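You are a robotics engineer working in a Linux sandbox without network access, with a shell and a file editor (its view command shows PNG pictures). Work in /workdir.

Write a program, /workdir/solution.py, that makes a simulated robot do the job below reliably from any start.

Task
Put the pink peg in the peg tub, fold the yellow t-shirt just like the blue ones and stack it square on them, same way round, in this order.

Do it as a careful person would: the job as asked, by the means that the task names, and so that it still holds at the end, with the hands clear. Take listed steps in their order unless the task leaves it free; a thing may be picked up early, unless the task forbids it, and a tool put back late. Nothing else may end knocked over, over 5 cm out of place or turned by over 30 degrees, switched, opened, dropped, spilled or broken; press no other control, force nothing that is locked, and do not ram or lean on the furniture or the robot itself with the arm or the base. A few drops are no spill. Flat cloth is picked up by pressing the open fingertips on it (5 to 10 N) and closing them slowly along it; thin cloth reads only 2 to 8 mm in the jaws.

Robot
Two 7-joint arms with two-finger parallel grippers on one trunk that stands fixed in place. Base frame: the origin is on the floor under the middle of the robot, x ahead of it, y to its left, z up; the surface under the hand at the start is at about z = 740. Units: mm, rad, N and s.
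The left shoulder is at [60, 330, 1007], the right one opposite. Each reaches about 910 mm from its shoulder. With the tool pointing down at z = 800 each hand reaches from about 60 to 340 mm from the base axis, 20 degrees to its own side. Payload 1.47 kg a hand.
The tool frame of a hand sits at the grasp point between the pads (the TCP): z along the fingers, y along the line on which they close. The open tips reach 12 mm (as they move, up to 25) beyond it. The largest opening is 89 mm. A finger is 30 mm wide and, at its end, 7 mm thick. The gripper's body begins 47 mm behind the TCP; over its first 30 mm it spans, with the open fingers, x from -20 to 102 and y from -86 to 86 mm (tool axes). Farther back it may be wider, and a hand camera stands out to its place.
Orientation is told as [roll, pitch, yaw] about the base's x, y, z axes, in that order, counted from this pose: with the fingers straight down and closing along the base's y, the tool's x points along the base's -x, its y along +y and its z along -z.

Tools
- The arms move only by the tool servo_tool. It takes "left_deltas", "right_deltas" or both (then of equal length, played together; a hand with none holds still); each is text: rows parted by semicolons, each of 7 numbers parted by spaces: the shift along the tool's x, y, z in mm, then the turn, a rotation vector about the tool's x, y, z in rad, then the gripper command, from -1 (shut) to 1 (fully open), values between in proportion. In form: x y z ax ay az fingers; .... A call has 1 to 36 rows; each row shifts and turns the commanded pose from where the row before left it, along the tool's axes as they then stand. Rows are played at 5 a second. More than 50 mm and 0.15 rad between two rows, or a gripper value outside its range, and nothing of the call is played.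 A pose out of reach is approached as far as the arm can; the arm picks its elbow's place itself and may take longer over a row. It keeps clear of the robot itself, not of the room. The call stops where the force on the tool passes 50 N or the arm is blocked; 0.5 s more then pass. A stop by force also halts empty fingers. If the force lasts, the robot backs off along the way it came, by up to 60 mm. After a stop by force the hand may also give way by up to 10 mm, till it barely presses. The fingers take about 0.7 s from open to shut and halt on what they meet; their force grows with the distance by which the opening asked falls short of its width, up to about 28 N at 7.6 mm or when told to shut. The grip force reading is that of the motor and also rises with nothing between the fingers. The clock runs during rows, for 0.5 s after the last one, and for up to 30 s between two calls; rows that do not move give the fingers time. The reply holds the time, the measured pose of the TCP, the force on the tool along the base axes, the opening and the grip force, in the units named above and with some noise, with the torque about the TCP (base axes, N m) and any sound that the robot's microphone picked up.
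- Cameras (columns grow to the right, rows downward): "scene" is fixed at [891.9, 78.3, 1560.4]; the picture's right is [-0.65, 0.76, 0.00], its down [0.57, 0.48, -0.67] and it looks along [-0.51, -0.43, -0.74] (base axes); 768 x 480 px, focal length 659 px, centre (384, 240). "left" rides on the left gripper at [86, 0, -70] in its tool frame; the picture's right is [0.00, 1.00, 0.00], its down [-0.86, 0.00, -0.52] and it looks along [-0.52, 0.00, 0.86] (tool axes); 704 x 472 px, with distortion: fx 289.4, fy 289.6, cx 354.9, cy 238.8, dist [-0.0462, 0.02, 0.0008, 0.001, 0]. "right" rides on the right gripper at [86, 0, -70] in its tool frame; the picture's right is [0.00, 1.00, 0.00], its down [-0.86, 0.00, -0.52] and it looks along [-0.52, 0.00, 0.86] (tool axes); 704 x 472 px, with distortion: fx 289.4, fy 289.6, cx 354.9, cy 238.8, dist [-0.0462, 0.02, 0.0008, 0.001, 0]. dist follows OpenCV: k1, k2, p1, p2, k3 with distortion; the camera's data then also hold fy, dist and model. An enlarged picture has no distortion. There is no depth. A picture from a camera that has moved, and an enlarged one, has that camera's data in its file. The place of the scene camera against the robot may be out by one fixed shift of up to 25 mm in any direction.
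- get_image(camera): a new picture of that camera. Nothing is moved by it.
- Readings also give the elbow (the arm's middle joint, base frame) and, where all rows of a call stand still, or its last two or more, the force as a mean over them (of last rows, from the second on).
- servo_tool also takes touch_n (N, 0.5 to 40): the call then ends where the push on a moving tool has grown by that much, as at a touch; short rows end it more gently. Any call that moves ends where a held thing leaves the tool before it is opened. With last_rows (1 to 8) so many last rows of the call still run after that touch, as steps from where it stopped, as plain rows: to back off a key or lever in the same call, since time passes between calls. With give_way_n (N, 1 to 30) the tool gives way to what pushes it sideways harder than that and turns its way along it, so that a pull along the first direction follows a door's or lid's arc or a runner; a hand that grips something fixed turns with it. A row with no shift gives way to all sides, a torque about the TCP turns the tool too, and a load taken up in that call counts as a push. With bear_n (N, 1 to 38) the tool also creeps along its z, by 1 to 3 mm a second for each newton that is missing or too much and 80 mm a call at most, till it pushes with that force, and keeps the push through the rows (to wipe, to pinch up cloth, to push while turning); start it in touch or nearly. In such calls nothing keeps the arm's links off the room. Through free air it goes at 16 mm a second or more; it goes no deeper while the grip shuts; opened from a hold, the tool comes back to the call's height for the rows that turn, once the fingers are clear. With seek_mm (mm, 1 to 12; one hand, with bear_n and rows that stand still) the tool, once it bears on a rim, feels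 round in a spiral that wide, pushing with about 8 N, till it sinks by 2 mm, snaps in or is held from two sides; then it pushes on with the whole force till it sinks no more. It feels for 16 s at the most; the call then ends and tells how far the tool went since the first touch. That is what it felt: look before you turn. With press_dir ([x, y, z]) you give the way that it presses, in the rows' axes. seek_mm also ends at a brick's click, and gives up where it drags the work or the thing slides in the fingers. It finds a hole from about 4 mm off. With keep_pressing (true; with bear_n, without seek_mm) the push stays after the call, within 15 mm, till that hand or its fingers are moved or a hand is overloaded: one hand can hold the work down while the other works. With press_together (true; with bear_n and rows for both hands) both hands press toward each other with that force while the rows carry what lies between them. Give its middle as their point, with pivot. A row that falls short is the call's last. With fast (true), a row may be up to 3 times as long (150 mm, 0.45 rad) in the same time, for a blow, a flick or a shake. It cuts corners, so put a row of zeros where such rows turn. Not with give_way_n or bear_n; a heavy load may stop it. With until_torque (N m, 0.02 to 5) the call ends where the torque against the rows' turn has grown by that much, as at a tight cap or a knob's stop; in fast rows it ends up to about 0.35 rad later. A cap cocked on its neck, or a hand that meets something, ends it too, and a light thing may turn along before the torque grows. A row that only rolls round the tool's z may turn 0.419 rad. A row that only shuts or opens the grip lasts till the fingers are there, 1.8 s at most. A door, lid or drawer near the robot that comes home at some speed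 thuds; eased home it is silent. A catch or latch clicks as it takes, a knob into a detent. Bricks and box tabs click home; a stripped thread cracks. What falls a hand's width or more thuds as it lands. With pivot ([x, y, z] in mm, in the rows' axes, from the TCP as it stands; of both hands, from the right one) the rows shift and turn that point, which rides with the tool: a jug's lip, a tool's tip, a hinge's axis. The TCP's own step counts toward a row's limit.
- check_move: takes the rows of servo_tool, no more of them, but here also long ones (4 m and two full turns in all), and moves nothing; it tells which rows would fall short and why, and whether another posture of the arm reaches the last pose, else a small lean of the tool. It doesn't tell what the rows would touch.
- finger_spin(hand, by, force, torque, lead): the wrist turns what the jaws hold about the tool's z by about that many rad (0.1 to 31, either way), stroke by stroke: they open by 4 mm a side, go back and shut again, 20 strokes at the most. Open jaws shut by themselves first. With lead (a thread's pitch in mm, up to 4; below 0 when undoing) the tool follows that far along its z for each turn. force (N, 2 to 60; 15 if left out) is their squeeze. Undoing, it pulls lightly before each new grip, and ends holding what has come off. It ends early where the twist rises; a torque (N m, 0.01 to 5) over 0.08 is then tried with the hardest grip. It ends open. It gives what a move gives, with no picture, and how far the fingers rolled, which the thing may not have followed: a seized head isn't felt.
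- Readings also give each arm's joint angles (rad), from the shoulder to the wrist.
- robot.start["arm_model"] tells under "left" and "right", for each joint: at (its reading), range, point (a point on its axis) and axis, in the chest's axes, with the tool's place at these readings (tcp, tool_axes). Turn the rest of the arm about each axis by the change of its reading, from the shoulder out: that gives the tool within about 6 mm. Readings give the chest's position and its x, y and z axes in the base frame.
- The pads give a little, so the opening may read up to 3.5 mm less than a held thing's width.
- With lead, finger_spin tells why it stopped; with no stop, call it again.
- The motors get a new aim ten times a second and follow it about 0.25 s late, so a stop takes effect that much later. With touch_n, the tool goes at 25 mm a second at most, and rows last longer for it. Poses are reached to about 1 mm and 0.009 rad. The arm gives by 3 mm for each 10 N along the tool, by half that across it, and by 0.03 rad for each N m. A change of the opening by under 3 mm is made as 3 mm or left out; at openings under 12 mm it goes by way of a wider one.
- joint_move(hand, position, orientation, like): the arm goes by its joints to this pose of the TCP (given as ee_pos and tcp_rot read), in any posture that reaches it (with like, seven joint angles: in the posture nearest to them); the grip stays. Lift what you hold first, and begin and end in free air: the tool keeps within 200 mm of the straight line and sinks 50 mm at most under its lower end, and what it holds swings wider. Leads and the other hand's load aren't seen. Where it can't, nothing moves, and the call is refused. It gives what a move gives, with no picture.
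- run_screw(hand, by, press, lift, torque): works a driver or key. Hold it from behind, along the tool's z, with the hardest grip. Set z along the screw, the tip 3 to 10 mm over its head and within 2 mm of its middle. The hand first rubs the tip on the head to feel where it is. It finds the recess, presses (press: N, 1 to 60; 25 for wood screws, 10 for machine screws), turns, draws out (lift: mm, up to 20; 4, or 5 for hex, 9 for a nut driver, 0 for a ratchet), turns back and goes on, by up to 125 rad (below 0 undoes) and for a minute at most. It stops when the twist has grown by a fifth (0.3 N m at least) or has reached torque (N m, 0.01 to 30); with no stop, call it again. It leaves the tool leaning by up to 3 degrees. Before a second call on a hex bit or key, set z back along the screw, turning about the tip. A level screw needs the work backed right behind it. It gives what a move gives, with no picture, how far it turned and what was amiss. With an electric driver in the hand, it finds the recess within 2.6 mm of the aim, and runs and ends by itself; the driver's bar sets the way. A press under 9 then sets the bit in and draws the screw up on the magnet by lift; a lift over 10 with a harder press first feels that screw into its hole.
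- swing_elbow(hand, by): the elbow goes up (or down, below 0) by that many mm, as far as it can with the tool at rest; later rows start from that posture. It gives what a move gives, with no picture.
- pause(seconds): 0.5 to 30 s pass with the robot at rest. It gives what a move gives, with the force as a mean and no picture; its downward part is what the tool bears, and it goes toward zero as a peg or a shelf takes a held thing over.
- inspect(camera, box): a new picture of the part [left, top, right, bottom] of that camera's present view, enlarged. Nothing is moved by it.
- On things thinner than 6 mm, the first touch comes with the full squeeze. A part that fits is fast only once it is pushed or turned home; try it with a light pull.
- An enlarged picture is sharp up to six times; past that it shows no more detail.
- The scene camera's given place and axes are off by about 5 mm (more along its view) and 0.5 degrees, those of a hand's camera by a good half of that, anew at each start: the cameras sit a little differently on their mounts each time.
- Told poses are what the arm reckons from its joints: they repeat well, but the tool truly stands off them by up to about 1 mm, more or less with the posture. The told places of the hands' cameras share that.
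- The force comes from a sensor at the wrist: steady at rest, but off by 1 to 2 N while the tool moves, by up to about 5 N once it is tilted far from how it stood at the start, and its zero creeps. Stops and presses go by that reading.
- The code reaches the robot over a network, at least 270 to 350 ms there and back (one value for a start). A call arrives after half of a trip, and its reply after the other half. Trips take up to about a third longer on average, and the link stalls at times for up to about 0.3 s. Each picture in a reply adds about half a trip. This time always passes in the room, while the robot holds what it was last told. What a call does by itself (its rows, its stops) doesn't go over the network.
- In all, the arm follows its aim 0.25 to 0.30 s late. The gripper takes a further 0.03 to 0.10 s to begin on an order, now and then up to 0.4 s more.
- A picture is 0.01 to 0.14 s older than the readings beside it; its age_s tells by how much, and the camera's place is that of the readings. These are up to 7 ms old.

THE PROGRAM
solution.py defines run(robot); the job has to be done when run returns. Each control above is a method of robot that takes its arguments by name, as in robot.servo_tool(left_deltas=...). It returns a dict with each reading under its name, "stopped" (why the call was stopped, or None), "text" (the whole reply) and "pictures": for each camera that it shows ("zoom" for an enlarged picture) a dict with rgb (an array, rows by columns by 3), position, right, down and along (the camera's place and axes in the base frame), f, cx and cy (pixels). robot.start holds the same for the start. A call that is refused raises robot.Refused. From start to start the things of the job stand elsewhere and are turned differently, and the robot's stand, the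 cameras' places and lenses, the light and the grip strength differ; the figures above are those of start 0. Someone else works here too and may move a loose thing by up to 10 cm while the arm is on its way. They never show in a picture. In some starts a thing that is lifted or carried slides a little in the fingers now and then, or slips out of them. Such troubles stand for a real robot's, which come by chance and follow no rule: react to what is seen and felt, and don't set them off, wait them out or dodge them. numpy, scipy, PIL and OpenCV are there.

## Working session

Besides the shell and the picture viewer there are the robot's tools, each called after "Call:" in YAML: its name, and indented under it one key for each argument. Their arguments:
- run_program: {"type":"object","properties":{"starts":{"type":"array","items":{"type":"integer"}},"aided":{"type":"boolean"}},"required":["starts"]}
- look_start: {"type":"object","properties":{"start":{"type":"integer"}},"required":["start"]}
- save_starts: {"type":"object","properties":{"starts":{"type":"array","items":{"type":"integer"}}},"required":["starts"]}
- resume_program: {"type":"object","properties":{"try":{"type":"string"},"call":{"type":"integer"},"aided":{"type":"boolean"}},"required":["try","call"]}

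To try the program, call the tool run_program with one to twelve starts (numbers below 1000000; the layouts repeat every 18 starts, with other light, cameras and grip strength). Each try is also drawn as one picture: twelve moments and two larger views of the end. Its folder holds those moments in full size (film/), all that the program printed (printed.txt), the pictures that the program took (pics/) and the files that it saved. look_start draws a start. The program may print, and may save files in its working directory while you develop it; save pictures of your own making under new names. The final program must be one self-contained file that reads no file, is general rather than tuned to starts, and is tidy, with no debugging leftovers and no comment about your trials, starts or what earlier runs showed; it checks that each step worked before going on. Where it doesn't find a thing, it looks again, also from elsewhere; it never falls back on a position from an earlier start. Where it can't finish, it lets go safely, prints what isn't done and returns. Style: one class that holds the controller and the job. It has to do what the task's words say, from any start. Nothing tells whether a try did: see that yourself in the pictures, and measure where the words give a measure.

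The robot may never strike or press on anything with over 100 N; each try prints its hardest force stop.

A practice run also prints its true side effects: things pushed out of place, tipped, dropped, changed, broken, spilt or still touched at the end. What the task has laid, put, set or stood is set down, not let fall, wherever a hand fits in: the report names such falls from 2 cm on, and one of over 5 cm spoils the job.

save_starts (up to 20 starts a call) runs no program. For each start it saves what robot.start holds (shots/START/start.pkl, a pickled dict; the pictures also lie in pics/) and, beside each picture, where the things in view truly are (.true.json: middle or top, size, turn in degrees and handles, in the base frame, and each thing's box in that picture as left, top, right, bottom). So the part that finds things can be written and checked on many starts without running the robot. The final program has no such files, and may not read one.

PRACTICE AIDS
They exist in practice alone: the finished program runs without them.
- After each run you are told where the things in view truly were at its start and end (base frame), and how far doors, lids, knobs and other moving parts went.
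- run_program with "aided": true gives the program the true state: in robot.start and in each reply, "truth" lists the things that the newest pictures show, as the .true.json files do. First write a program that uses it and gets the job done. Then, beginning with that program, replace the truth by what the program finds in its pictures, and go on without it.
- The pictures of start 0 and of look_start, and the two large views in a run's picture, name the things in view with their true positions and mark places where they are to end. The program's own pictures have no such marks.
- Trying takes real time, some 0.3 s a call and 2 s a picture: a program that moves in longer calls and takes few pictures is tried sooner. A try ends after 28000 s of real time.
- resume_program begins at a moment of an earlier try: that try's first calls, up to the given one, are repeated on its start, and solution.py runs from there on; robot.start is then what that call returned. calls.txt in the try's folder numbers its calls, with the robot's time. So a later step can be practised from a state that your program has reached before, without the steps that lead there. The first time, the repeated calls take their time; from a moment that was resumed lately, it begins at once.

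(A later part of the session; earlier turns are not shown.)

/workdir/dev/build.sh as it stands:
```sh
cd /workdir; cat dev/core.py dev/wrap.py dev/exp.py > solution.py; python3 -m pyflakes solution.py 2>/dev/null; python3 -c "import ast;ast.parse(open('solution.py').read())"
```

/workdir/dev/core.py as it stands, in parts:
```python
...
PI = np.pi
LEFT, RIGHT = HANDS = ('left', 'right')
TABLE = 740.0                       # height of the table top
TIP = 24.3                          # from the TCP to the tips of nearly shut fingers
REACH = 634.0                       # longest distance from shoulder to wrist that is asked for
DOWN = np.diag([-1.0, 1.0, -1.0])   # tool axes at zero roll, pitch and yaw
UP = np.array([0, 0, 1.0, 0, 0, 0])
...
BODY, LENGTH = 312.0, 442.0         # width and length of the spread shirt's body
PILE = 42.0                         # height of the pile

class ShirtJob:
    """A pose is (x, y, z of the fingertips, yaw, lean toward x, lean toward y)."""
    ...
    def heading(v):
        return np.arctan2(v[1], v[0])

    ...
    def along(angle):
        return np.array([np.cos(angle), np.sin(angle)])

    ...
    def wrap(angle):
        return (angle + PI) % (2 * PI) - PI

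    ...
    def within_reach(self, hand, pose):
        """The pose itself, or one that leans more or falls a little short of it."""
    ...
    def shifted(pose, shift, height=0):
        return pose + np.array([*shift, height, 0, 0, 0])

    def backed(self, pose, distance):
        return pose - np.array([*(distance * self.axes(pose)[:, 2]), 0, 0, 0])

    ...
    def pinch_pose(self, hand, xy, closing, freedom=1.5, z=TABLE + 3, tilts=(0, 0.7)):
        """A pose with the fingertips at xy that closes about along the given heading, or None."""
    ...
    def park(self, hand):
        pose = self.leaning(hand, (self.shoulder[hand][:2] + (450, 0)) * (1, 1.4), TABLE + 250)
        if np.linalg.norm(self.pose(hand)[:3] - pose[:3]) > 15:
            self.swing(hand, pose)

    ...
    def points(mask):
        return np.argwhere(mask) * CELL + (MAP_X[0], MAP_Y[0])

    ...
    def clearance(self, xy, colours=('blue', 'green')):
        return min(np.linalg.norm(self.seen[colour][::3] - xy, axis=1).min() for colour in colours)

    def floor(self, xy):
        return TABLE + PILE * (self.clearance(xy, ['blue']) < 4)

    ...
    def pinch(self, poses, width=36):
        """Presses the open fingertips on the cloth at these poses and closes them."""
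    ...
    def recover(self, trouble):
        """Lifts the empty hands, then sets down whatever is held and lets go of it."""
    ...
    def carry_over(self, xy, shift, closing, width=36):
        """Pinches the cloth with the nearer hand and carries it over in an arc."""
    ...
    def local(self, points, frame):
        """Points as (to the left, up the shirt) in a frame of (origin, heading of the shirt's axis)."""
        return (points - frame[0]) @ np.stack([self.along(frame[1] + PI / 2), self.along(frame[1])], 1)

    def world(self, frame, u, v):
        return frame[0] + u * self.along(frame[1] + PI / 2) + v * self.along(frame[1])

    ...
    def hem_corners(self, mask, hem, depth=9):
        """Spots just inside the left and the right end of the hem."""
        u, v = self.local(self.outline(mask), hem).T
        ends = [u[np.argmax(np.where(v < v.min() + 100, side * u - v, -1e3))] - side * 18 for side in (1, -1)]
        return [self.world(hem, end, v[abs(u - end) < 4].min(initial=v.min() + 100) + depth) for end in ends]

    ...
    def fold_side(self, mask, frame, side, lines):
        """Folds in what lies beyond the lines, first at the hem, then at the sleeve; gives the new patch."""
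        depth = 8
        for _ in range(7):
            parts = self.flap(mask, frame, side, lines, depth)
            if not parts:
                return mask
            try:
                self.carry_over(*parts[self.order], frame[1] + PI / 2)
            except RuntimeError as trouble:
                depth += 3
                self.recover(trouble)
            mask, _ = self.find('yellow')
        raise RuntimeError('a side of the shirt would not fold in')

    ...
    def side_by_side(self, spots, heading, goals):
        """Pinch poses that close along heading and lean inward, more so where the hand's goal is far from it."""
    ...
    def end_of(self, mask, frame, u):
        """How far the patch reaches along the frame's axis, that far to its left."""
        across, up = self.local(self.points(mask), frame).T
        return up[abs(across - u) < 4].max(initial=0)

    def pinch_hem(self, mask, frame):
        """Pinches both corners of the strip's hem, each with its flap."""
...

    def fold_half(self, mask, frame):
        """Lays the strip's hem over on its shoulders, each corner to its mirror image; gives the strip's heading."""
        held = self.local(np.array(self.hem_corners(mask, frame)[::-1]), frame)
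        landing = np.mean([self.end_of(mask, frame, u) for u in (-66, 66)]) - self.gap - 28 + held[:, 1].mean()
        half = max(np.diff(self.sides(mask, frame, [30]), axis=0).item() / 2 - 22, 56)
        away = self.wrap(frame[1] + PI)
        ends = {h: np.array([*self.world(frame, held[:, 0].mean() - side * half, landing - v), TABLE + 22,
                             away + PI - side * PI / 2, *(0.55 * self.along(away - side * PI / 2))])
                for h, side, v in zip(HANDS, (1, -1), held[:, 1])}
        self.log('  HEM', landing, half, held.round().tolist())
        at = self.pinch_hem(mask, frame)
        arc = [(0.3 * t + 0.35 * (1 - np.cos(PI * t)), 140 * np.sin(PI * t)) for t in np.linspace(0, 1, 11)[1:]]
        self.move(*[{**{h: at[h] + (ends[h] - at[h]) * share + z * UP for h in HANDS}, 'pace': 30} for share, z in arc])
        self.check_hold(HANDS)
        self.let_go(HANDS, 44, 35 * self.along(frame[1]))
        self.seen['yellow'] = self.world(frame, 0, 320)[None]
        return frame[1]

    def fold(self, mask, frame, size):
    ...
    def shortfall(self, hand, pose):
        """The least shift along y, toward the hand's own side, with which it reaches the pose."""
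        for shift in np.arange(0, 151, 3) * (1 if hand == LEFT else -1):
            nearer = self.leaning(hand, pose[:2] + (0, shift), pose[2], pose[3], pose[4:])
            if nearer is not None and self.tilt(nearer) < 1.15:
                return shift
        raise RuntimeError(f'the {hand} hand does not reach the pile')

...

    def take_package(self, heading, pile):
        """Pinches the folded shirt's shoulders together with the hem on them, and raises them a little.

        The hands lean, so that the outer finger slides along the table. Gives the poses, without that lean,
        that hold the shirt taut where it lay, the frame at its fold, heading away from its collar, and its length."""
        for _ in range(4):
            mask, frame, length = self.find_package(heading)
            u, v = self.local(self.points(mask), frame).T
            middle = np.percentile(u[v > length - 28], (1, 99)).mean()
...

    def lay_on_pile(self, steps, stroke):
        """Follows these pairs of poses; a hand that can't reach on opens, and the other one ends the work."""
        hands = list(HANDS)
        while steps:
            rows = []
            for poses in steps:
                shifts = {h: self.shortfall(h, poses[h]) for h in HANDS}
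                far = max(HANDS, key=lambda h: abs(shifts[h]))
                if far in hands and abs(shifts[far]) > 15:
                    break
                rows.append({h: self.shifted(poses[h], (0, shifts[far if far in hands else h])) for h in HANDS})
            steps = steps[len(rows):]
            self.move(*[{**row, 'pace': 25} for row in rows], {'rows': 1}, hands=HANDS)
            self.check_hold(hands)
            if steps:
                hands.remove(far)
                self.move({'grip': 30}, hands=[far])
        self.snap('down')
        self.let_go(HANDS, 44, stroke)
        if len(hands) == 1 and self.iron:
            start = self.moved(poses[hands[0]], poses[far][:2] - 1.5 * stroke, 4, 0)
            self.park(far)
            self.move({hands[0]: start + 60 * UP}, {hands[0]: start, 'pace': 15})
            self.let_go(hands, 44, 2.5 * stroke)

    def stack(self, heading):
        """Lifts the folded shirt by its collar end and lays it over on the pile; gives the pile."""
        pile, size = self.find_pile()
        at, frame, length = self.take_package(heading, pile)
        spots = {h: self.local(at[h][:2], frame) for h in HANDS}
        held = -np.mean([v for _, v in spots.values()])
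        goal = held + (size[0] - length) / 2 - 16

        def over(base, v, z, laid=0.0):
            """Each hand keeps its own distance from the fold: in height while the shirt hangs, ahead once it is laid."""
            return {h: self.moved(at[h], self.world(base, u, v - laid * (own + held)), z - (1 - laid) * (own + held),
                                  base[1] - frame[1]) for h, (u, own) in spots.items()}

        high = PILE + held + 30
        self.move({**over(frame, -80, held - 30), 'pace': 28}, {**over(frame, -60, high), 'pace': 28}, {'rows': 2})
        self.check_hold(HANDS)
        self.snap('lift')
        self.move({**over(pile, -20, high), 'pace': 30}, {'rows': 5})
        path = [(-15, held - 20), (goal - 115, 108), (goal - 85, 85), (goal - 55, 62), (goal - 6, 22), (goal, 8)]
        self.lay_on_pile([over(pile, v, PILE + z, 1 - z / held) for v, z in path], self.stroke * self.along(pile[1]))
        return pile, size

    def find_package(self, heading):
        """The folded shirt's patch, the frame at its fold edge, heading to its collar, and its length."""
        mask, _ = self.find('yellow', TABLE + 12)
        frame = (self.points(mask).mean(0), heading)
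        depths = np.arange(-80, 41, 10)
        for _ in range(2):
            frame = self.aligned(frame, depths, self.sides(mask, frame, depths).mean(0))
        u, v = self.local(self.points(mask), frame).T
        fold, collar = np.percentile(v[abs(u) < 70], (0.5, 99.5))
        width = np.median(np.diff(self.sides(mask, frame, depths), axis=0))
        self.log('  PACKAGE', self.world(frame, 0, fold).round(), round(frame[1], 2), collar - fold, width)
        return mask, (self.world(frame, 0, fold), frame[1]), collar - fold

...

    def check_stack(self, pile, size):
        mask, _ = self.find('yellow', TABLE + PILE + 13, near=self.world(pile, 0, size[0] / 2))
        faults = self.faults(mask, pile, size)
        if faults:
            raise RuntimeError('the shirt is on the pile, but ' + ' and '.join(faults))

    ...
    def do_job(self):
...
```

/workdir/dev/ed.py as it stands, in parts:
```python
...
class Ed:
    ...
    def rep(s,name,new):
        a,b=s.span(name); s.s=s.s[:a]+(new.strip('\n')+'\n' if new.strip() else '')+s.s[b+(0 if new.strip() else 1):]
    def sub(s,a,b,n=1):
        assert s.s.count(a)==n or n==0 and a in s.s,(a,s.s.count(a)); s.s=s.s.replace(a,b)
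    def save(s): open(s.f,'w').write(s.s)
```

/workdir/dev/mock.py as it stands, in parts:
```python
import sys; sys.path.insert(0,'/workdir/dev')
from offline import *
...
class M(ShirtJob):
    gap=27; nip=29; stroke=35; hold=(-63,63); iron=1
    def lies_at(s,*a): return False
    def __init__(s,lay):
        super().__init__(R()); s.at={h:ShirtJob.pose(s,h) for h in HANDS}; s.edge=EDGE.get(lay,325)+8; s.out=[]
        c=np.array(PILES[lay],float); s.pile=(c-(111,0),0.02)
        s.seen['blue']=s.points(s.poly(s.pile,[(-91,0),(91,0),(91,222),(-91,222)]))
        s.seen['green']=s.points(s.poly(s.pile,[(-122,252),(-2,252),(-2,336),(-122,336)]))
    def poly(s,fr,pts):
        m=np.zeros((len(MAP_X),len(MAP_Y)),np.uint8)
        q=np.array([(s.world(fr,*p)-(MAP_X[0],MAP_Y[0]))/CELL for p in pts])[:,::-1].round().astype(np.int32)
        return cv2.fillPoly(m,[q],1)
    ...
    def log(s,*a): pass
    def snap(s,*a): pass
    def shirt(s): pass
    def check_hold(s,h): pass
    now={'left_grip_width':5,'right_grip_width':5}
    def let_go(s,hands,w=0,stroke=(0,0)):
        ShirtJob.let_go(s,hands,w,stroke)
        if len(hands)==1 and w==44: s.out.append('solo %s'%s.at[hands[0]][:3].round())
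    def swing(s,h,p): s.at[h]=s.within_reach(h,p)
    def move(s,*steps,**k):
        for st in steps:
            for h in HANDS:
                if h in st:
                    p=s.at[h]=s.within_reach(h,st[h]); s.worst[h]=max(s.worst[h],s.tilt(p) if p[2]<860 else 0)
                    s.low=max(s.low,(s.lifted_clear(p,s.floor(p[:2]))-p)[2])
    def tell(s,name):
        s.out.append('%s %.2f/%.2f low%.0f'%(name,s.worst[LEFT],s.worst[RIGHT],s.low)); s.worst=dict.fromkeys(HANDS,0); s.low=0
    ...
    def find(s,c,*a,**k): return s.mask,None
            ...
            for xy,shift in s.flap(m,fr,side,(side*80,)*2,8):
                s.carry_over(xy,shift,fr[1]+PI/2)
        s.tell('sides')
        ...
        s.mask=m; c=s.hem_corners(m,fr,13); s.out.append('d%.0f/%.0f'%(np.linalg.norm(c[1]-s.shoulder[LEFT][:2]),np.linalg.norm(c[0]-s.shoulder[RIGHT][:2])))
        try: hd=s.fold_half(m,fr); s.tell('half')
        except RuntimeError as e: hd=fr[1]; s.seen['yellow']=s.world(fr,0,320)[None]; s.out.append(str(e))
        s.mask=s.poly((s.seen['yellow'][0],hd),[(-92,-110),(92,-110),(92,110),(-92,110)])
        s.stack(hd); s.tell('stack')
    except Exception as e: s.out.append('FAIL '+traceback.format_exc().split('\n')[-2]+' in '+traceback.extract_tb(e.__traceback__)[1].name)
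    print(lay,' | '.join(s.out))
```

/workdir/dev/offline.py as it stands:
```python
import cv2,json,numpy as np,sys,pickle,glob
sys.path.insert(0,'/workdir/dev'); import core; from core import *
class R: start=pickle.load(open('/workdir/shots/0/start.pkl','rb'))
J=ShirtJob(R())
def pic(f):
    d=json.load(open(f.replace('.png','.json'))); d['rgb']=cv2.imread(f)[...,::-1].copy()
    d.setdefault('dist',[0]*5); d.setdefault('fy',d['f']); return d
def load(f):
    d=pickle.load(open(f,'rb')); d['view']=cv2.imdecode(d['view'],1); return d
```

```bash
cd /workdir; cat dev/ed.py; cat > /tmp/e28.py <<'E'
import sys; sys.path.insert(0,'/workdir/dev')
from ed import Ed
e=Ed()
e.rep('pinch','''    def pinch(self, poses, width=36, creep=None):
        """Presses the open fingertips on the cloth at these poses and closes them; creep is a shift while closing."""
        hands = [h for h in HANDS if h in poses]
        poses = {h: self.within_reach(h, poses[h]) for h in hands}
        above = {h: self.backed(poses[h] + 30 * UP, 140) for h in hands}
        height = 30 if all(self.clearance(poses[h][:2]) > 28 for h in hands) else 60
        for hand in HANDS:
            self.park(hand)
        for hand in [] if creep is None else hands:
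            self.swing(hand, above[hand])
        self.move({**above, 'grip': width}, {**{h: poses[h] + height * UP for h in hands}, 'pace': 40})
        self.move({**{h: poses[h] - 4 * UP for h in hands}, 'pace': 5}, touch_n=4)
        gap = max(self.pose(h)[2] - poses[h][2] for h in hands) if len(hands) > 1 else 0
        steps, widths = [{'rows': 2 + int(max(gap, 0) / 3)}], range(width - 10, 27, -10)
        for done, narrower in enumerate(widths, 1):
            steps.append({'grip': narrower})
            if np.any(creep):
                steps.append({h: self.shifted(self.pose(h), creep * done / len(widths)) for h in hands})
        self.move(*steps, {'grip': 0}, hands=hands, bear_n=7)
        self.check_hold(hands)
        return {h: self.pose(h) for h in hands}
''')
e.rep('let_go','''    def let_go(self, hands, width=36, stroke=(0, 0), rise=0):
        """Opens these hands and lifts them, after a stroke that lays the pinched end of the cloth flat."""
        at = {h: self.shifted(self.pose(h), stroke, rise) for h in hands}
        self.move(*[{h: self.pose(h) + rise * UP for h in hands}] * bool(rise),
                  {'grip': width}, *[{**at, 'pace': 12}] * bool(np.any(stroke)),
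                  {**{h: at[h] + 30 * UP for h in hands}, 'pace': 30},
                  {h: self.backed(at[h] + 40 * UP, 130) for h in hands})
''')
e.rep('carry_over','''    def carry_over(self, xy, shift, closing, width=36, stroke=(0, 0)):
        """Pinches the cloth with the nearer hand and carries it over in an arc."""
        poses = {h: self.pinch_pose(h, xy, closing, 0.8, self.floor(xy) + 3, (0, 0.85)) for h in HANDS}
        hand = min(HANDS, key=lambda h: np.inf if poses[h] is None else
                   np.linalg.norm(xy + shift / 2 - self.shoulder[h][:2]))
        at = self.pinch({hand: poses[hand]}, width)[hand]
        self.move(*[{hand: self.shifted(at, shift * (t / 2 + (1 - np.cos(PI * t)) / 4),
                                        0.42 * np.linalg.norm(shift) * np.sin(PI * t) + 8 * t), 'pace': 40}
                    for t in np.linspace(0, 1, 9)[1:]])
        self.check_hold([hand])
        self.let_go([hand], 30, stroke)
''')
e.sub("self.carry_over(*parts[self.order], frame[1] + PI / 2)","self.carry_over(*parts[0], frame[1] + PI / 2)")
e.rep('fold_half','''    def fold_half(self, mask, frame):
        """Lays the strip's hem over on its shoulders, each corner to its mirror image; gives the strip's heading."""
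        held = self.local(np.array(self.hem_corners(mask, frame)[::-1]), frame)
        landing = np.mean([self.end_of(mask, frame, u) for u in (-66, 66)]) - self.gap + held[:, 1].mean()
        at = self.pinch_hem(mask, frame)
        half = max(np.linalg.norm(at[LEFT][:2] - at[RIGHT][:2]) / 2 + 9, 46)
        away = self.wrap(frame[1] + PI)
        ends = {h: np.array([*self.world(frame, held[:, 0].mean() - side * half, landing - v), TABLE + 22,
                             away + PI - side * PI / 2, *(0.55 * self.along(away - side * PI / 2))])
                for h, side, v in zip(HANDS, (1, -1), held[:, 1])}
        self.log('  HEM', landing, half, held.round().tolist())
        arc = [(0.3 * t + 0.35 * (1 - np.cos(PI * t)), 140 * np.sin(PI * t)) for t in np.linspace(0, 1, 11)[1:]]
        self.move(*[{**{h: at[h] + (ends[h] - at[h]) * share + z * UP for h in HANDS}, 'pace': 30} for share, z in arc])
        self.check_hold(HANDS)
        self.let_go(HANDS, self.hem_release[0], self.hem_release[1] * self.along(frame[1]), self.hem_release[2])
        self.seen['yellow'] = self.world(frame, 0, 320)[None]
        return frame[1]
''')
e.rep('take_package','''    def collar_tips(self, mask, frame):
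        """How far to the left of the frame's axis the collar's middle is, and how far along it its two tips are."""
        across = np.arange(-74, 75, 2)
        ends = [self.end_of(mask, frame, u) for u in across]
        middles = np.arange(-24, 25, 2)
        tips, bow = (np.interp(middles[:, None] + (-u, u), across, ends) for u in (48, 20))
        best = np.argmax((tips - bow / 2).sum(1))
        return middles[best], tips[best]

    def take_package(self, heading, pile):
        """Pinches the folded shirt's shoulders together with the hem on them, and raises them a little.

        The hands lean, so that the outer finger slides along the table. Gives the poses, without that lean,
        that hold the shirt taut where it lay, the frame at its fold, heading away from its collar, and its length."""
        goals = [self.world(pile, u, 175) for u in (58, -58)]
        leftward = 8 * (np.linalg.norm(goals[0] - self.shoulder[LEFT][:2]) > 890)
        for _ in range(4):
            mask, frame, length = self.find_package(heading)
            middle, tips = self.collar_tips(mask, frame)
            width = int(np.clip(60 + 1.5 * (tips.mean() - 225), 56, 84))
            spots = [self.world(frame, middle - leftward + u, (tip + tips.mean() - width) / 2 - 8)
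                     for u, tip in zip((-58, 58), tips)]
            away = (frame[0], self.wrap(frame[1] + PI))
            forward = self.along(away[1])
            poses = self.side_by_side(spots, away[1], goals)
            try:
                at = self.pinch({h: pose + (0, 0, 0.14 * width, 0, *(0.3 * forward)) for h, pose in poses.items()},
                                width, self.creep * forward)
                self.log('  HELD', middle, tips.round(), width, self.local(np.array(spots), frame).round().tolist(), [self.now[h + '_grip_width'] for h in HANDS], [self.local(at[h][:2], frame).round().tolist() for h in HANDS])
                steps = [{**{h: self.shifted(at[h], d * forward, z) for h in HANDS}, 'pace': 20}
                         for d, z in ((0, 8), (10, 45), (50, 75))]
                self.move(*steps[1:], {'rows': 2})
                self.check_hold(HANDS)
                if not any([self.lies_at(h, (spot, frame[1])) for h, spot in zip(HANDS, spots)]):
                    for hand, side in zip(HANDS, (1, -1)):
                        u, v = self.local(poses[hand][:2], away)[0] + 2 * side, self.local(at[hand][:2], away)[1]
                        poses[hand][:3] = *self.world(away, u, v), at[hand][2]
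                    return poses, away, length
                self.move(steps[1], steps[0])
                self.let_go(HANDS, 44, -15 * forward)
            except RuntimeError as trouble:
                self.recover(trouble)
        raise RuntimeError('the folded shirt would not come up whole')
''')
e.rep('lay_on_pile','''    def lay_on_pile(self, steps, forward):
        """Follows these pairs of poses; a hand that can't reach on opens, and the other one ends the work."""
        hands = list(HANDS)
        while steps:
            rows = []
            for poses in steps:
                shifts = {h: self.shortfall(h, poses[h]) for h in HANDS}
                far = max(HANDS, key=lambda h: abs(shifts[h]))
                if far in hands and abs(shifts[far]) > 27:
                    break
                rows.append({h: self.shifted(poses[h], (0, shifts[far if far in hands else h])) for h in HANDS})
            steps = steps[len(rows):]
            self.move(*[{**row, 'pace': 25} for row in rows], {'rows': 1}, hands=HANDS)
            self.check_hold(hands)
            if steps:
                hands.remove(far)
                self.move({'grip': 30}, hands=[far])
        self.snap('down')
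        self.let_go(HANDS, self.release[0], self.release[1] * forward, self.release[2])
''')
e.sub("self.stroke * self.along(pile[1]))","self.along(pile[1]))")
e.sub("path = [(-15, held - 20), (goal - 115, 108), (goal - 85, 85), (goal - 55, 62), (goal - 6, 22), (goal, 8)]",
      "path = [(-15, held - 20), *[(goal - d, z) for d, z in LAYING]]")
e.sub("PILE = 42.0 ","LAYING = [(115, 108), (85, 85), (70, 73), (55, 62), (40, 50), (25, 38), (6, 22), (0, 8)]\nPILE = 42.0 ")
e.sub("    def find_package(self, heading):",'''    def on_pile(self, pile, size):
        return self.find('yellow', TABLE + PILE + 13, near=self.world(pile, 0, size[0] / 2))[0]

    def draw_collar_out(self, pile, size):
        """Draws each shoulder on to the pile's end."""
        mask, forward = self.on_pile(pile, size), self.along(pile[1])
        for u, end in sorted(((u, self.end_of(mask, pile, u)) for u in (-52, 52)), key=lambda place: place[1]):
            self.log('  TUG', u, end, size[0] - end)
            if 8 < size[0] - end < 70:
                try:
                    self.carry_over(self.world(pile, u, end - 36), min(size[0] - end + 4, 45) * forward, pile[1], 36, 15 * forward)
                except RuntimeError as trouble:
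                    self.recover(trouble)

    def pat(self, pile, places):
        """Presses the shirt on the pile flat at these places."""
        hand = RIGHT if pile[0][1] < 0 else LEFT
        self.park(RIGHT if hand == LEFT else LEFT)
        poses = [self.within_reach(hand, self.pinch_pose(hand, self.world(pile, u, v), pile[1], 0.5, TABLE + PILE)) for u, v in places]
        self.swing(hand, poses[0] + 150 * UP)
        for pose in poses:
            self.move({hand: self.pose(hand) * (1 - UP) + max(self.pose(hand)[2], pose[2] + 60) * UP, 'grip': 22},
                      {hand: pose + 60 * UP}, {hand: pose + 28 * UP, 'pace': 16})
            self.move({hand: pose, 'pace': 5}, touch_n=12)
        self.move({hand: pose + 60 * UP}, {hand: self.backed(pose + 60 * UP, 100)})

    def find_package(self, heading):''')
e.rep('check_stack','''    def check_stack(self, pile, size):
        faults = self.faults(self.on_pile(pile, size), pile, size)
        if faults:
            raise RuntimeError('the shirt is on the pile, but ' + ' and '.join(faults))
''')
e.sub("REACH = 634.0 ","REACH = 634.0 ")
e.save()
E
python3 /tmp/e28.py; python3 - <<'E'
import re
s=open('/workdir/dev/mock.py').read()
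s=s.replace("gap=27; nip=29; stroke=35; hold=(-63,63); iron=1","gap=42; creep=15; release=(28,60,10); hem_release=(30,35,6)\n    def collar_tips(s,m,f): return 0,np.array([226.,226.])")
s=s.replace("def let_go(s,hands,w=0,stroke=(0,0)):\n        ShirtJob.let_go(s,hands,w,stroke)","def let_go(s,hands,w=0,stroke=(0,0),rise=0):\n        ShirtJob.let_go(s,hands,w,stroke,rise)")
s=s.replace("        for st in steps:\n","        for st in steps:\n            if st=={'grip':30} and k.get('hands')==[LEFT]: s.out.append('LETGO %s'%s.at[LEFT].round(1))\n")
s=s.replace("s.stack(hd); s.tell('stack')","s.stack(hd); s.tell('stack')\n        s.mask=s.poly(s.pile,[(-92,-5),(92,-5),(92,200),(-92,200)]); s.draw_collar_out(s.pile,(222,182)); s.tell('tug'); s.pat(s.pile,[(u,v) for v in (16,200) for u in (-60,60)]); s.tell('pat')")
open('/workdir/dev/mock.py','w').write(s)
E
python3 dev/mock.py | cut -c1-330
```

```text
import re
class Ed:
    def __init__(s,f='/workdir/dev/core.py'): s.f=f; s.s=open(f).read()
    def span(s,name):
        m=re.search(r'    def %s\(.*?(?=\n    def |\n    @static|\n    # -----|\n\ndef |\Z)'%name,s.s,re.S); assert m,name
        return m.start(),m.end()
    def rep(s,name,new):
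        a,b=s.span(name); s.s=s.s[:a]+(new.strip('\n')+'\n' if new.strip() else '')+s.s[b+(0 if new.strip() else 1):]
    def sub(s,a,b,n=1):
        assert s.s.count(a)==n or n==0 and a in s.s,(a,s.s.count(a)); s.s=s.s.replace(a,b)
    def save(s): open(s.f,'w').write(s.s)
0 y0 th0.00 | lay 0.10/0.10 low0 | sides 0.20/0.20 low0 | d741/742 | half 0.55/0.55 low0 | LETGO [ 4.697e+02 -4.621e+02  8.555e+02  1.600e+00  3.000e-01 -9.000e-01] | stack 1.11/0.33 low0 | tug 0.00/0.00 low0 | pat 0.00/0.00 low0
1 y32 th0.00 | lay 0.05/0.10 low0 | sides 0.15/0.29 low0 | d731/753 | half 0.55/0.55 low0 | stack 0.54/0.33 low0 | tug 0.00/0.00 low0 | pat 0.00/0.00 low0
3 y158 th0.00 | lay 0.00/0.30 low0 | sides 0.25/0.00 low0 | d702/810 | half 0.55/0.55 low0 | stack 0.33/0.33 low0 | tug 0.00/0.00 low0 | pat 0.00/0.00 low0
4 y0 th0.00 | lay 0.10/0.10 low0 | sides 0.20/0.20 low0 | d741/742 | half 0.55/0.55 low0 | stack 0.96/0.33 low0 | tug 0.00/0.00 low0 | pat 0.00/0.00 low0
5 y182 th-0.25 | lay 0.40/0.25 low0 | sides 0.40/0.62 low0 | d791/806 | half 0.55/0.55 low0 | stack 0.33/0.33 low0 | tug 0.00/0.00 low0 | pat 0.00/0.00 low0
6 y282 th-0.30 | lay 0.35/0.35 low0 | sides 0.40/0.00 low0 | d776/839 | half 0.55/0.65 low0 | stack 0.33/0.33 low0 | tug 0.00/0.00 low0 | pat 0.00/0.00 low0
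7 y80 th-0.05 | lay 0.25/0.35 low0 | sides 0.35/0.59 low0 | d779/810 | half 0.55/0.55 low0 | stack 0.57/0.33 low0 | tug 0.00/0.00 low0 | pat 0.00/0.00 low0
8 y82 th-0.10 | lay 0.55/0.50 low0 | sides 0.70/0.92 low0 | d836/847 | half 0.70/0.75 low0 | stack 0.69/0.33 low0 | tug 0.00/0.00 low0 | pat 0.00/0.00 low0
10 y66 th0.00 | lay 0.05/0.15 low0 | sides 0.10/0.34 low0 | d721/767 | half 0.55/0.55 low0 | stack 0.65/0.33 low0 | tug 0.00/0.00 low0 | pat 0.00/0.00 low0
11 y232 th-0.15 | lay 0.10/0.25 low0 | sides 0.20/0.00 low0 | d719/812 | half 0.55/0.55 low0 | stack 0.33/0.33 low0 | tug 0.00/0.00 low0 | pat 0.00/0.00 low0
15 y388 th-0.30 | lay 0.40/0.60 low0 | sides 0.40/0.00 low0 | d769/896 | the hem would not be pinched | stack 0.33/0.37 low0 | tug 0.00/0.00 low0 | pat 0.00/0.00 low0
16 y332 th-0.30 | lay 0.15/0.25 low0 | sides 0.15/0.00 low0 | d721/823 | half 0.55/0.55 low0 | stack 0.33/0.33 low0 | tug 0.00/0.00 low0 | pat 0.00/0.00 low0
```

```bash
cd /workdir; cat > /tmp/e28b.py <<'E'
import sys; sys.path.insert(0,'/workdir/dev')
from ed import Ed
e=Ed()
e.sub("def take_package(self, heading, pile):","def take_package(self, heading, pile, leftward):")
e.sub("        leftward = 8 * (np.linalg.norm(goals[0] - self.shoulder[LEFT][:2]) > 890)\n","")
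e.sub("        at, frame, length = self.take_package(heading, pile)\n","""        leftward = 8 * (np.linalg.norm(self.world(pile, 58, 175) - self.shoulder[LEFT][:2]) > 890)
        at, frame, length = self.take_package(heading, pile, leftward)
        place = (self.world(pile, leftward, 0), pile[1])
""")
e.sub("over(pile, -20, high)","over(place, -20, high)")
e.sub("over(pile, v, PILE + z","over(place, v, PILE + z")
e.save()
E
python3 /tmp/e28b.py; cp dev/exp.py dev/exp_027.py; cat > dev/exp.py <<'E'
STARTS = [162, 180, 145, 147, 148, 149, 151, 152, 154, 155, 159, 160]
class Exp(Dev):
    cycles = 10; attempts = 1
    def spread(s):
        flat = super().spread(); s.log('FLAT', s.n, flat[1]); return flat
    def find_pile(s):
        p = super().find_pile(); s.log('PILE', *p); return p
    def lay_on_pile(s, *a):
        global REACH
        REACH = 643 if s.start == 180 else 634
        try: return super().lay_on_pile(*a)
        finally: REACH = 634
    def result(s, name, pile, size):
        s.faults(s.on_pile(pile, size), pile, size); s.log('RESULT', name, s.shirt()); s.snap(name, [*s.world(pile, 0, 115), 790])
    def check_stack(s, pile, size):
        s.result('laid', pile, size)
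        s.draw_collar_out(pile, size); s.result('tug', pile, size)
        mask = s.on_pile(pile, size); u, v = s.local(s.points(mask), pile).T
        near, far = np.percentile(v, (1, 99))
        s.pat(pile, [(u, near + 18) for u in (-62, -21, 21, 62)] + [(u, far - 20) for u in (58, -58)]); s.result('pat', pile, size)
def run(robot):
    s = Exp(robot); k = STARTS.index(s.start)
    s.creep = [0, 15][k % 2]; s.release = [(28, 60, 10), (44, 50, 0)][k // 2 % 2]
    s.gap, s.hem_release = [(42, (30, 35, 7)), (48, (44, 35, 0))][k % 3 == 2]
    s.log('VARIANT creep', s.creep, 'release', s.release, 'hem', s.gap, s.hem_release)
    try:
        s.do_job()
    except Exception:
        s.log('CRASH', traceback.format_exc())
E
python3 dev/mock.py | cut -c1-230 | head -2; sh dev/build.sh; python3 -c "import ast;ast.parse(open('solution.py').read())"; cp dev/core.py dev/core_028.py
```

```text
0 y0 th0.00 | lay 0.10/0.10 low0 | sides 0.20/0.20 low0 | d741/742 | half 0.55/0.55 low0 | LETGO [ 4.844e+02 -4.509e+02  8.435e+02  1.600e+00  2.000e-01 -9.000e-01] | stack 1.01/0.33 low0 | tug 0.00/0.00 low0 | pat 0.00/0.00 low0
1 y32 th0.00 | lay 0.05/0.10 low0 | sides 0.15/0.29 low0 | d731/753 | half 0.55/0.55 low0 | stack 0.54/0.33 low0 | tug 0.00/0.00 low0 | pat 0.00/0.00 low0
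```

Call:
run_program:
  starts: [162,180,145,147,148,149,151,152,154,155,159,160]
  aided: true

```text
start 162: the program ran to its end; ended at 492 s after 203 calls; force stops 0; side effects: none; picture: runs/028_start162/film.png
truly, at the start (base frame, mm): pink peg middle [682.0, -441.0, 748.0], turned 118.0 degrees; tee peg tub top [665.0, -595.0, 744.0], turned -90.0 degrees; yellow t-shirt middle [528.0, -135.0, 774.0], its own corners (two of the hem, then the upper outer ends) [[465.0, -108.0, 742.0], [516.0, -130.0, 741.0], [518.0, -232.0, 741.0], [505.0, -36.0, 745.0]], the middle of its top edge [610.0, -175.0, 742.0], 21% lying open; folded blue t-shirt middle [484.0, -549.0, 771.0], turned -88.0 degrees; folded blue t-shirt middle [482.0, -545.0, 750.0], turned -91.0 degrees
truly, at the end (base frame, mm): pink peg middle [667.0, -598.0, 752.0], turned 91.0 degrees; tee peg tub top [665.0, -595.0, 744.0], turned -90.0 degrees; yellow t-shirt middle [468.0, -552.0, 796.0], its own corners (two of the hem, then the upper outer ends) [[538.0, -516.0, 789.0], [578.0, -574.0, 799.0], [495.0, -578.0, 791.0], [494.0, -497.0, 791.0]], the middle of its top edge [566.0, -557.0, 793.0], 25% lying open; folded blue t-shirt middle [484.0, -549.0, 771.0], turned -88.0 degrees; folded blue t-shirt middle [482.0, -545.0, 750.0], turned -91.0 degrees; peg tub middle [665.0, -595.0, 757.0], turned -90.0 degrees

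start 180: the program ran to its end; ended at 484 s after 212 calls; force stops 0; side effects: none; picture: runs/028_start180/film.png
truly, at the start (base frame, mm): pink peg middle [682.0, -441.0, 748.0], turned 118.0 degrees; tee peg tub top [665.0, -595.0, 744.0], turned -90.0 degrees; yellow t-shirt middle [528.0, -134.0, 774.0], its own corners (two of the hem, then the upper outer ends) [[465.0, -108.0, 742.0], [516.0, -130.0, 741.0], [518.0, -232.0, 741.0], [505.0, -36.0, 745.0]], the middle of its top edge [610.0, -175.0, 742.0], 21% lying open; folded blue t-shirt middle [484.0, -549.0, 771.0], turned -88.0 degrees; folded blue t-shirt middle [482.0, -545.0, 750.0], turned -91.0 degrees; peg tub middle [665.0, -595.0, 757.0], turned -90.0 degrees
truly, at the end (base frame, mm): pink peg middle [660.0, -593.0, 752.0], turned 89.0 degrees; tee peg tub top [665.0, -595.0, 744.0], turned -90.0 degrees; yellow t-shirt middle [468.0, -541.0, 794.0], its own corners (two of the hem, then the upper outer ends) [[573.0, -511.0, 790.0], [568.0, -589.0, 790.0], [496.0, -575.0, 789.0], [439.0, -520.0, 803.0]], the middle of its top edge [566.0, -535.0, 802.0], 26% lying open; folded blue t-shirt middle [484.0, -549.0, 771.0], turned -88.0 degrees; folded blue t-shirt middle [482.0, -545.0, 750.0], turned -91.0 degrees; peg tub middle [665.0, -595.0, 757.0], turned -90.0 degrees

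start 145: the program ran to its end; ended at 508 s after 210 calls; force stops 0; side effects: none; picture: runs/028_start145/film.png
truly, at the start (base frame, mm): pink peg middle [572.0, -147.0, 748.0], turned -72.0 degrees; tee peg tub top [665.0, -395.0, 744.0], turned -90.0 degrees; yellow t-shirt middle [597.0, 47.0, 774.0], its own corners (two of the hem, then the upper outer ends) [[531.0, 65.0, 742.0], [584.0, 50.0, 741.0], [600.0, -51.0, 741.0], [561.0, 142.0, 745.0]], the middle of its top edge [684.0, 18.0, 742.0], 21% lying open; folded blue t-shirt middle [483.0, -333.0, 771.0], turned -89.0 degrees; folded blue t-shirt middle [481.0, -330.0, 750.0], turned -91.0 degrees; peg tub middle [665.0, -395.0, 757.0], turned -90.0 degrees
truly, at the end (base frame, mm): pink peg middle [668.0, -397.0, 752.0], turned 91.0 degrees; tee peg tub top [665.0, -395.0, 744.0], turned -90.0 degrees; yellow t-shirt middle [482.0, -327.0, 793.0], its own corners (two of the hem, then the upper outer ends) [[557.0, -293.0, 789.0], [564.0, -353.0, 792.0], [457.0, -293.0, 791.0], [465.0, -368.0, 794.0]], the middle of its top edge [601.0, -312.0, 791.0], 26% lying open; folded blue t-shirt middle [483.0, -333.0, 771.0], turned -89.0 degrees; folded blue t-shirt middle [481.0, -330.0, 750.0], turned -91.0 degrees; peg tub middle [665.0, -395.0, 757.0], turned -90.0 degrees

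start 147: the program ran to its end; ended at 495 s after 204 calls; force stops 0; side effects: none; picture: runs/028_start147/film.png
truly, at the start (base frame, mm): pink peg middle [618.0, -18.0, 748.0], turned 106.0 degrees; tee peg tub top [665.0, -295.0, 744.0], turned -90.0 degrees; yellow t-shirt middle [563.0, 171.0, 774.0], its own corners (two of the hem, then the upper outer ends) [[501.0, 200.0, 742.0], [551.0, 176.0, 741.0], [549.0, 74.0, 741.0], [544.0, 270.0, 745.0]], the middle of its top edge [644.0, 128.0, 742.0], 21% lying open; folded blue t-shirt middle [482.0, -207.0, 771.0], turned -89.0 degrees; folded blue t-shirt middle [480.0, -204.0, 750.0], turned -92.0 degrees
truly, at the end (base frame, mm): pink peg middle [667.0, -304.0, 752.0], turned 90.0 degrees; tee peg tub top [665.0, -295.0, 744.0], turned -90.0 degrees; yellow t-shirt middle [487.0, -199.0, 794.0], its own corners (two of the hem, then the upper outer ends) [[563.0, -142.0, 796.0], [579.0, -242.0, 789.0], [510.0, -213.0, 787.0], [454.0, -225.0, 786.0]], the middle of its top edge [601.0, -183.0, 772.0], 25% lying open; peg tub middle [665.0, -295.0, 757.0], turned -90.0 degrees; folded blue t-shirt middle [482.0, -207.0, 771.0], turned -89.0 degrees; folded blue t-shirt middle [480.0, -204.0, 750.0], turned -92.0 degrees

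start 148: the program ran to its end; ended at 427 s after 187 calls; force stops 0; side effects: none; picture: runs/028_start148/film.png
truly, at the start (base frame, mm): pink peg middle [590.0, -219.0, 748.0], turned 98.0 degrees; tee peg tub top [665.0, -495.0, 744.0], turned -90.0 degrees; yellow t-shirt middle [573.0, -66.0, 774.0], its own corners (two of the hem, then the upper outer ends) [[509.0, -40.0, 742.0], [561.0, -61.0, 741.0], [564.0, -163.0, 741.0], [549.0, 33.0, 745.0]], the middle of its top edge [656.0, -105.0, 742.0], 20% lying open; folded blue t-shirt middle [483.0, -433.0, 771.0], turned -89.0 degrees; folded blue t-shirt middle [481.0, -430.0, 750.0], turned -91.0 degrees; peg tub middle [665.0, -495.0, 757.0], turned -90.0 degrees
truly, at the end (base frame, mm): pink peg middle [666.0, -495.0, 752.0], turned -89.0 degrees; tee peg tub top [665.0, -495.0, 744.0], turned -90.0 degrees; yellow t-shirt middle [472.0, -432.0, 795.0], its own corners (two of the hem, then the upper outer ends) [[577.0, -413.0, 797.0], [564.0, -456.0, 796.0], [457.0, -447.0, 792.0], [482.0, -399.0, 798.0]], the middle of its top edge [563.0, -442.0, 799.0], 25% lying open; folded blue t-shirt middle [483.0, -433.0, 771.0], turned -89.0 degrees; folded blue t-shirt middle [481.0, -430.0, 750.0], turned -91.0 degrees; peg tub middle [665.0, -495.0, 757.0], turned -90.0 degrees

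start 149: the program ran to its end; ended at 516 s after 215 calls; force stops 0; side effects: none; picture: runs/028_start149/film.png
truly, at the start (base frame, mm): pink peg middle [632.0, 1.0, 748.0], turned -107.0 degrees; tee peg tub top [715.0, -245.0, 744.0], turned -90.0 degrees; yellow t-shirt middle [520.0, 200.0, 774.0], its own corners (two of the hem, then the upper outer ends) [[452.0, 210.0, 742.0], [507.0, 201.0, 741.0], [534.0, 103.0, 741.0], [474.0, 290.0, 745.0]], the middle of its top edge [610.0, 181.0, 742.0], 21% lying open; folded blue t-shirt middle [533.0, -183.0, 771.0], turned -89.0 degrees; folded blue t-shirt middle [531.0, -180.0, 750.0], turned -91.0 degrees
truly, at the end (base frame, mm): pink peg middle [719.0, -245.0, 752.0], turned -89.0 degrees; tee peg tub top [715.0, -245.0, 744.0], turned -90.0 degrees; yellow t-shirt middle [521.0, -187.0, 794.0], its own corners (two of the hem, then the upper outer ends) [[594.0, -125.0, 791.0], [603.0, -217.0, 792.0], [521.0, -174.0, 796.0], [490.0, -206.0, 789.0]], the middle of its top edge [645.0, -171.0, 783.0], 27% lying open; folded blue t-shirt middle [533.0, -183.0, 771.0], turned -89.0 degrees; folded blue t-shirt middle [531.0, -180.0, 750.0], turned -91.0 degrees; peg tub middle [715.0, -245.0, 757.0], turned -90.0 degrees

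start 151: the program ran to its end; ended at 474 s after 194 calls; force stops 0; side effects: none; picture: runs/028_start151/film.png
truly, at the start (base frame, mm): pink peg middle [670.0, -84.0, 748.0], turned 117.0 degrees; tee peg tub top [760.0, -252.0, 744.0], turned -54.0 degrees; yellow t-shirt middle [629.0, 201.0, 774.0], its own corners (two of the hem, then the upper outer ends) [[561.0, 212.0, 742.0], [616.0, 202.0, 741.0], [641.0, 104.0, 741.0], [584.0, 291.0, 745.0]], the middle of its top edge [718.0, 180.0, 742.0], 21% lying open; folded blue t-shirt middle [542.0, -285.0, 771.0], turned -87.0 degrees; folded blue t-shirt middle [541.0, -280.0, 750.0], turned -90.0 degrees; peg tub middle [760.0, -252.0, 757.0], turned -54.0 degrees
truly, at the end (base frame, mm): pink peg middle [764.0, -255.0, 752.0], turned 126.0 degrees; tee peg tub top [760.0, -252.0, 744.0], turned -54.0 degrees; yellow t-shirt middle [528.0, -288.0, 795.0], its own corners (two of the hem, then the upper outer ends) [[620.0, -233.0, 790.0], [644.0, -324.0, 795.0], [506.0, -308.0, 787.0], [499.0, -274.0, 799.0]], the middle of its top edge [624.0, -274.0, 791.0], 27% lying open; folded blue t-shirt middle [542.0, -285.0, 771.0], turned -87.0 degrees; folded blue t-shirt middle [541.0, -280.0, 750.0], turned -90.0 degrees; peg tub middle [760.0, -252.0, 757.0], turned -54.0 degrees

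start 152: the program ran to its end; ended at 328 s after 146 calls; force stops 0; side effects: none; picture: runs/028_start152/film.png
truly, at the start (base frame, mm): pink peg middle [695.0, -85.0, 748.0], turned -76.0 degrees; tee peg tub top [765.0, -345.0, 744.0], turned -90.0 degrees; yellow t-shirt middle [658.0, 74.0, 774.0], its own corners (two of the hem, then the upper outer ends) [[591.0, 88.0, 742.0], [645.0, 76.0, 741.0], [666.0, -24.0, 741.0], [617.0, 166.0, 745.0]], the middle of its top edge [746.0, 49.0, 742.0], 21% lying open; folded blue t-shirt middle [583.0, -283.0, 771.0], turned -89.0 degrees; folded blue t-shirt middle [581.0, -280.0, 750.0], turned -91.0 degrees
truly, at the end (base frame, mm): pink peg middle [768.0, -347.0, 752.0], turned 91.0 degrees; tee peg tub top [765.0, -345.0, 744.0], turned -90.0 degrees; yellow t-shirt middle [679.0, 49.0, 750.0], its own corners (two of the hem, then the upper outer ends) [[887.0, 40.0, 751.0], [882.0, -6.0, 755.0], [562.0, 49.0, 755.0], [602.0, 98.0, 754.0]], the middle of its top edge [481.0, 61.0, 742.0], 45% lying open; folded blue t-shirt middle [583.0, -283.0, 771.0], turned -89.0 degrees; folded blue t-shirt middle [581.0, -280.0, 750.0], turned -91.0 degrees; peg tub middle [765.0, -345.0, 757.0], turned -90.0 degrees
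retrying: a pose is out of the left arm's reach
retrying: a pose is out of the left arm's reach
retrying: a pose is out of the left arm's reach
retrying: a pose is out of the left arm's reach
retrying: the hem would not be pinched
not done: folding and stacking the shirt; seeing that the peg is still in the tub

start 154: the program ran to its end; ended at 486 s after 202 calls; force stops 0; side effects: none; picture: runs/028_start154/film.png
truly, at the start (base frame, mm): pink peg middle [759.0, -321.0, 748.0], turned -96.0 degrees; tee peg tub top [665.0, -495.0, 744.0], turned -90.0 degrees; yellow t-shirt middle [502.0, 63.0, 774.0], its own corners (two of the hem, then the upper outer ends) [[434.0, 52.0, 742.0], [489.0, 60.0, 741.0], [545.0, -25.0, 741.0], [430.0, 134.0, 745.0]], the middle of its top edge [593.0, 73.0, 742.0], 21% lying open; folded blue t-shirt middle [561.0, -300.0, 771.0], turned -78.0 degrees; folded blue t-shirt middle [560.0, -291.0, 750.0], turned -81.0 degrees; peg tub middle [665.0, -495.0, 757.0], turned -90.0 degrees
truly, at the end (base frame, mm): pink peg middle [663.0, -503.0, 752.0], turned 90.0 degrees; tee peg tub top [665.0, -495.0, 744.0], turned -90.0 degrees; yellow t-shirt middle [553.0, -297.0, 793.0], its own corners (two of the hem, then the upper outer ends) [[647.0, -247.0, 790.0], [672.0, -307.0, 794.0], [564.0, -312.0, 787.0], [523.0, -331.0, 786.0]], the middle of its top edge [654.0, -279.0, 792.0], 28% lying open; folded blue t-shirt middle [561.0, -300.0, 771.0], turned -78.0 degrees; peg tub middle [665.0, -495.0, 757.0], turned -90.0 degrees; folded blue t-shirt middle [560.0, -291.0, 750.0], turned -81.0 degrees

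start 155: the program ran to its end; ended at 484 s after 212 calls; force stops 0; side effects: none; picture: runs/028_start155/film.png
truly, at the start (base frame, mm): pink peg middle [748.0, 137.0, 748.0], turned 157.0 degrees; tee peg tub top [665.0, -195.0, 744.0], turned -90.0 degrees; yellow t-shirt middle [462.0, 324.0, 774.0], its own corners (two of the hem, then the upper outer ends) [[393.0, 317.0, 742.0], [449.0, 322.0, 741.0], [499.0, 233.0, 741.0], [395.0, 400.0, 745.0]], the middle of its top edge [554.0, 327.0, 742.0], 21% lying open; folded blue t-shirt middle [483.0, -133.0, 771.0], turned -89.0 degrees; folded blue t-shirt middle [481.0, -130.0, 750.0], turned -91.0 degrees; peg tub middle [665.0, -195.0, 757.0], turned -90.0 degrees
truly, at the end (base frame, mm): pink peg middle [664.0, -202.0, 752.0], turned 112.0 degrees; tee peg tub top [662.0, -194.0, 744.0], turned -90.0 degrees; yellow t-shirt middle [467.0, -135.0, 793.0], its own corners (two of the hem, then the upper outer ends) [[566.0, -114.0, 790.0], [578.0, -160.0, 795.0], [444.0, -141.0, 799.0], [459.0, -157.0, 787.0]], the middle of its top edge [565.0, -142.0, 789.0], 28% lying open; peg tub middle [662.0, -194.0, 757.0], turned -90.0 degrees; folded blue t-shirt middle [483.0, -133.0, 771.0], turned -89.0 degrees; folded blue t-shirt middle [481.0, -130.0, 750.0], turned -91.0 degrees

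start 159: the program ran to its end; ended at 592 s after 240 calls; force stops 0; side effects: none; picture: runs/028_start159/film.png
truly, at the start (base frame, mm): pink peg middle [755.0, 141.0, 748.0], turned 73.0 degrees; tee peg tub top [715.0, -45.0, 744.0], turned -90.0 degrees; yellow t-shirt middle [642.0, 419.0, 774.0], its own corners (two of the hem, then the upper outer ends) [[574.0, 409.0, 742.0], [629.0, 416.0, 741.0], [683.0, 330.0, 741.0], [572.0, 492.0, 745.0]], the middle of its top edge [734.0, 426.0, 742.0], 21% lying open; folded blue t-shirt middle [531.0, 23.0, 771.0], turned -87.0 degrees; folded blue t-shirt middle [530.0, 27.0, 750.0], turned -90.0 degrees
truly, at the end (base frame, mm): pink peg middle [719.0, -38.0, 752.0], turned -89.0 degrees; tee peg tub top [715.0, -45.0, 744.0], turned -90.0 degrees; yellow t-shirt middle [525.0, 20.0, 795.0], its own corners (two of the hem, then the upper outer ends) [[639.0, 70.0, 800.0], [658.0, -10.0, 787.0], [490.0, -16.0, 791.0], [491.0, 38.0, 790.0]], the middle of its top edge [616.0, 41.0, 803.0], 26% lying open

start 160: the program ran to its end; ended at 506 s after 211 calls; force stops 0; side effects: none; picture: runs/028_start160/film.png
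truly, at the start (base frame, mm): pink peg middle [672.0, 144.0, 748.0], turned -125.0 degrees; tee peg tub top [665.0, -95.0, 744.0], turned -90.0 degrees; yellow t-shirt middle [566.0, 385.0, 774.0], its own corners (two of the hem, then the upper outer ends) [[497.0, 389.0, 742.0], [553.0, 385.0, 741.0], [588.0, 289.0, 741.0], [512.0, 470.0, 745.0]], the middle of its top edge [657.0, 374.0, 742.0], 21% lying open; folded blue t-shirt middle [482.0, -34.0, 771.0], turned -87.0 degrees; folded blue t-shirt middle [481.0, -30.0, 750.0], turned -90.0 degrees; peg tub middle [665.0, -95.0, 757.0], turned -90.0 degrees
truly, at the end (base frame, mm): pink peg middle [666.0, -102.0, 752.0], turned 101.0 degrees; tee peg tub top [664.0, -94.0, 744.0], turned -90.0 degrees; yellow t-shirt middle [484.0, -33.0, 794.0], its own corners (two of the hem, then the upper outer ends) [[541.0, 23.0, 788.0], [563.0, -73.0, 792.0], [511.0, -40.0, 796.0], [465.0, -47.0, 794.0]], the middle of its top edge [604.0, -8.0, 777.0], 28% lying open
```

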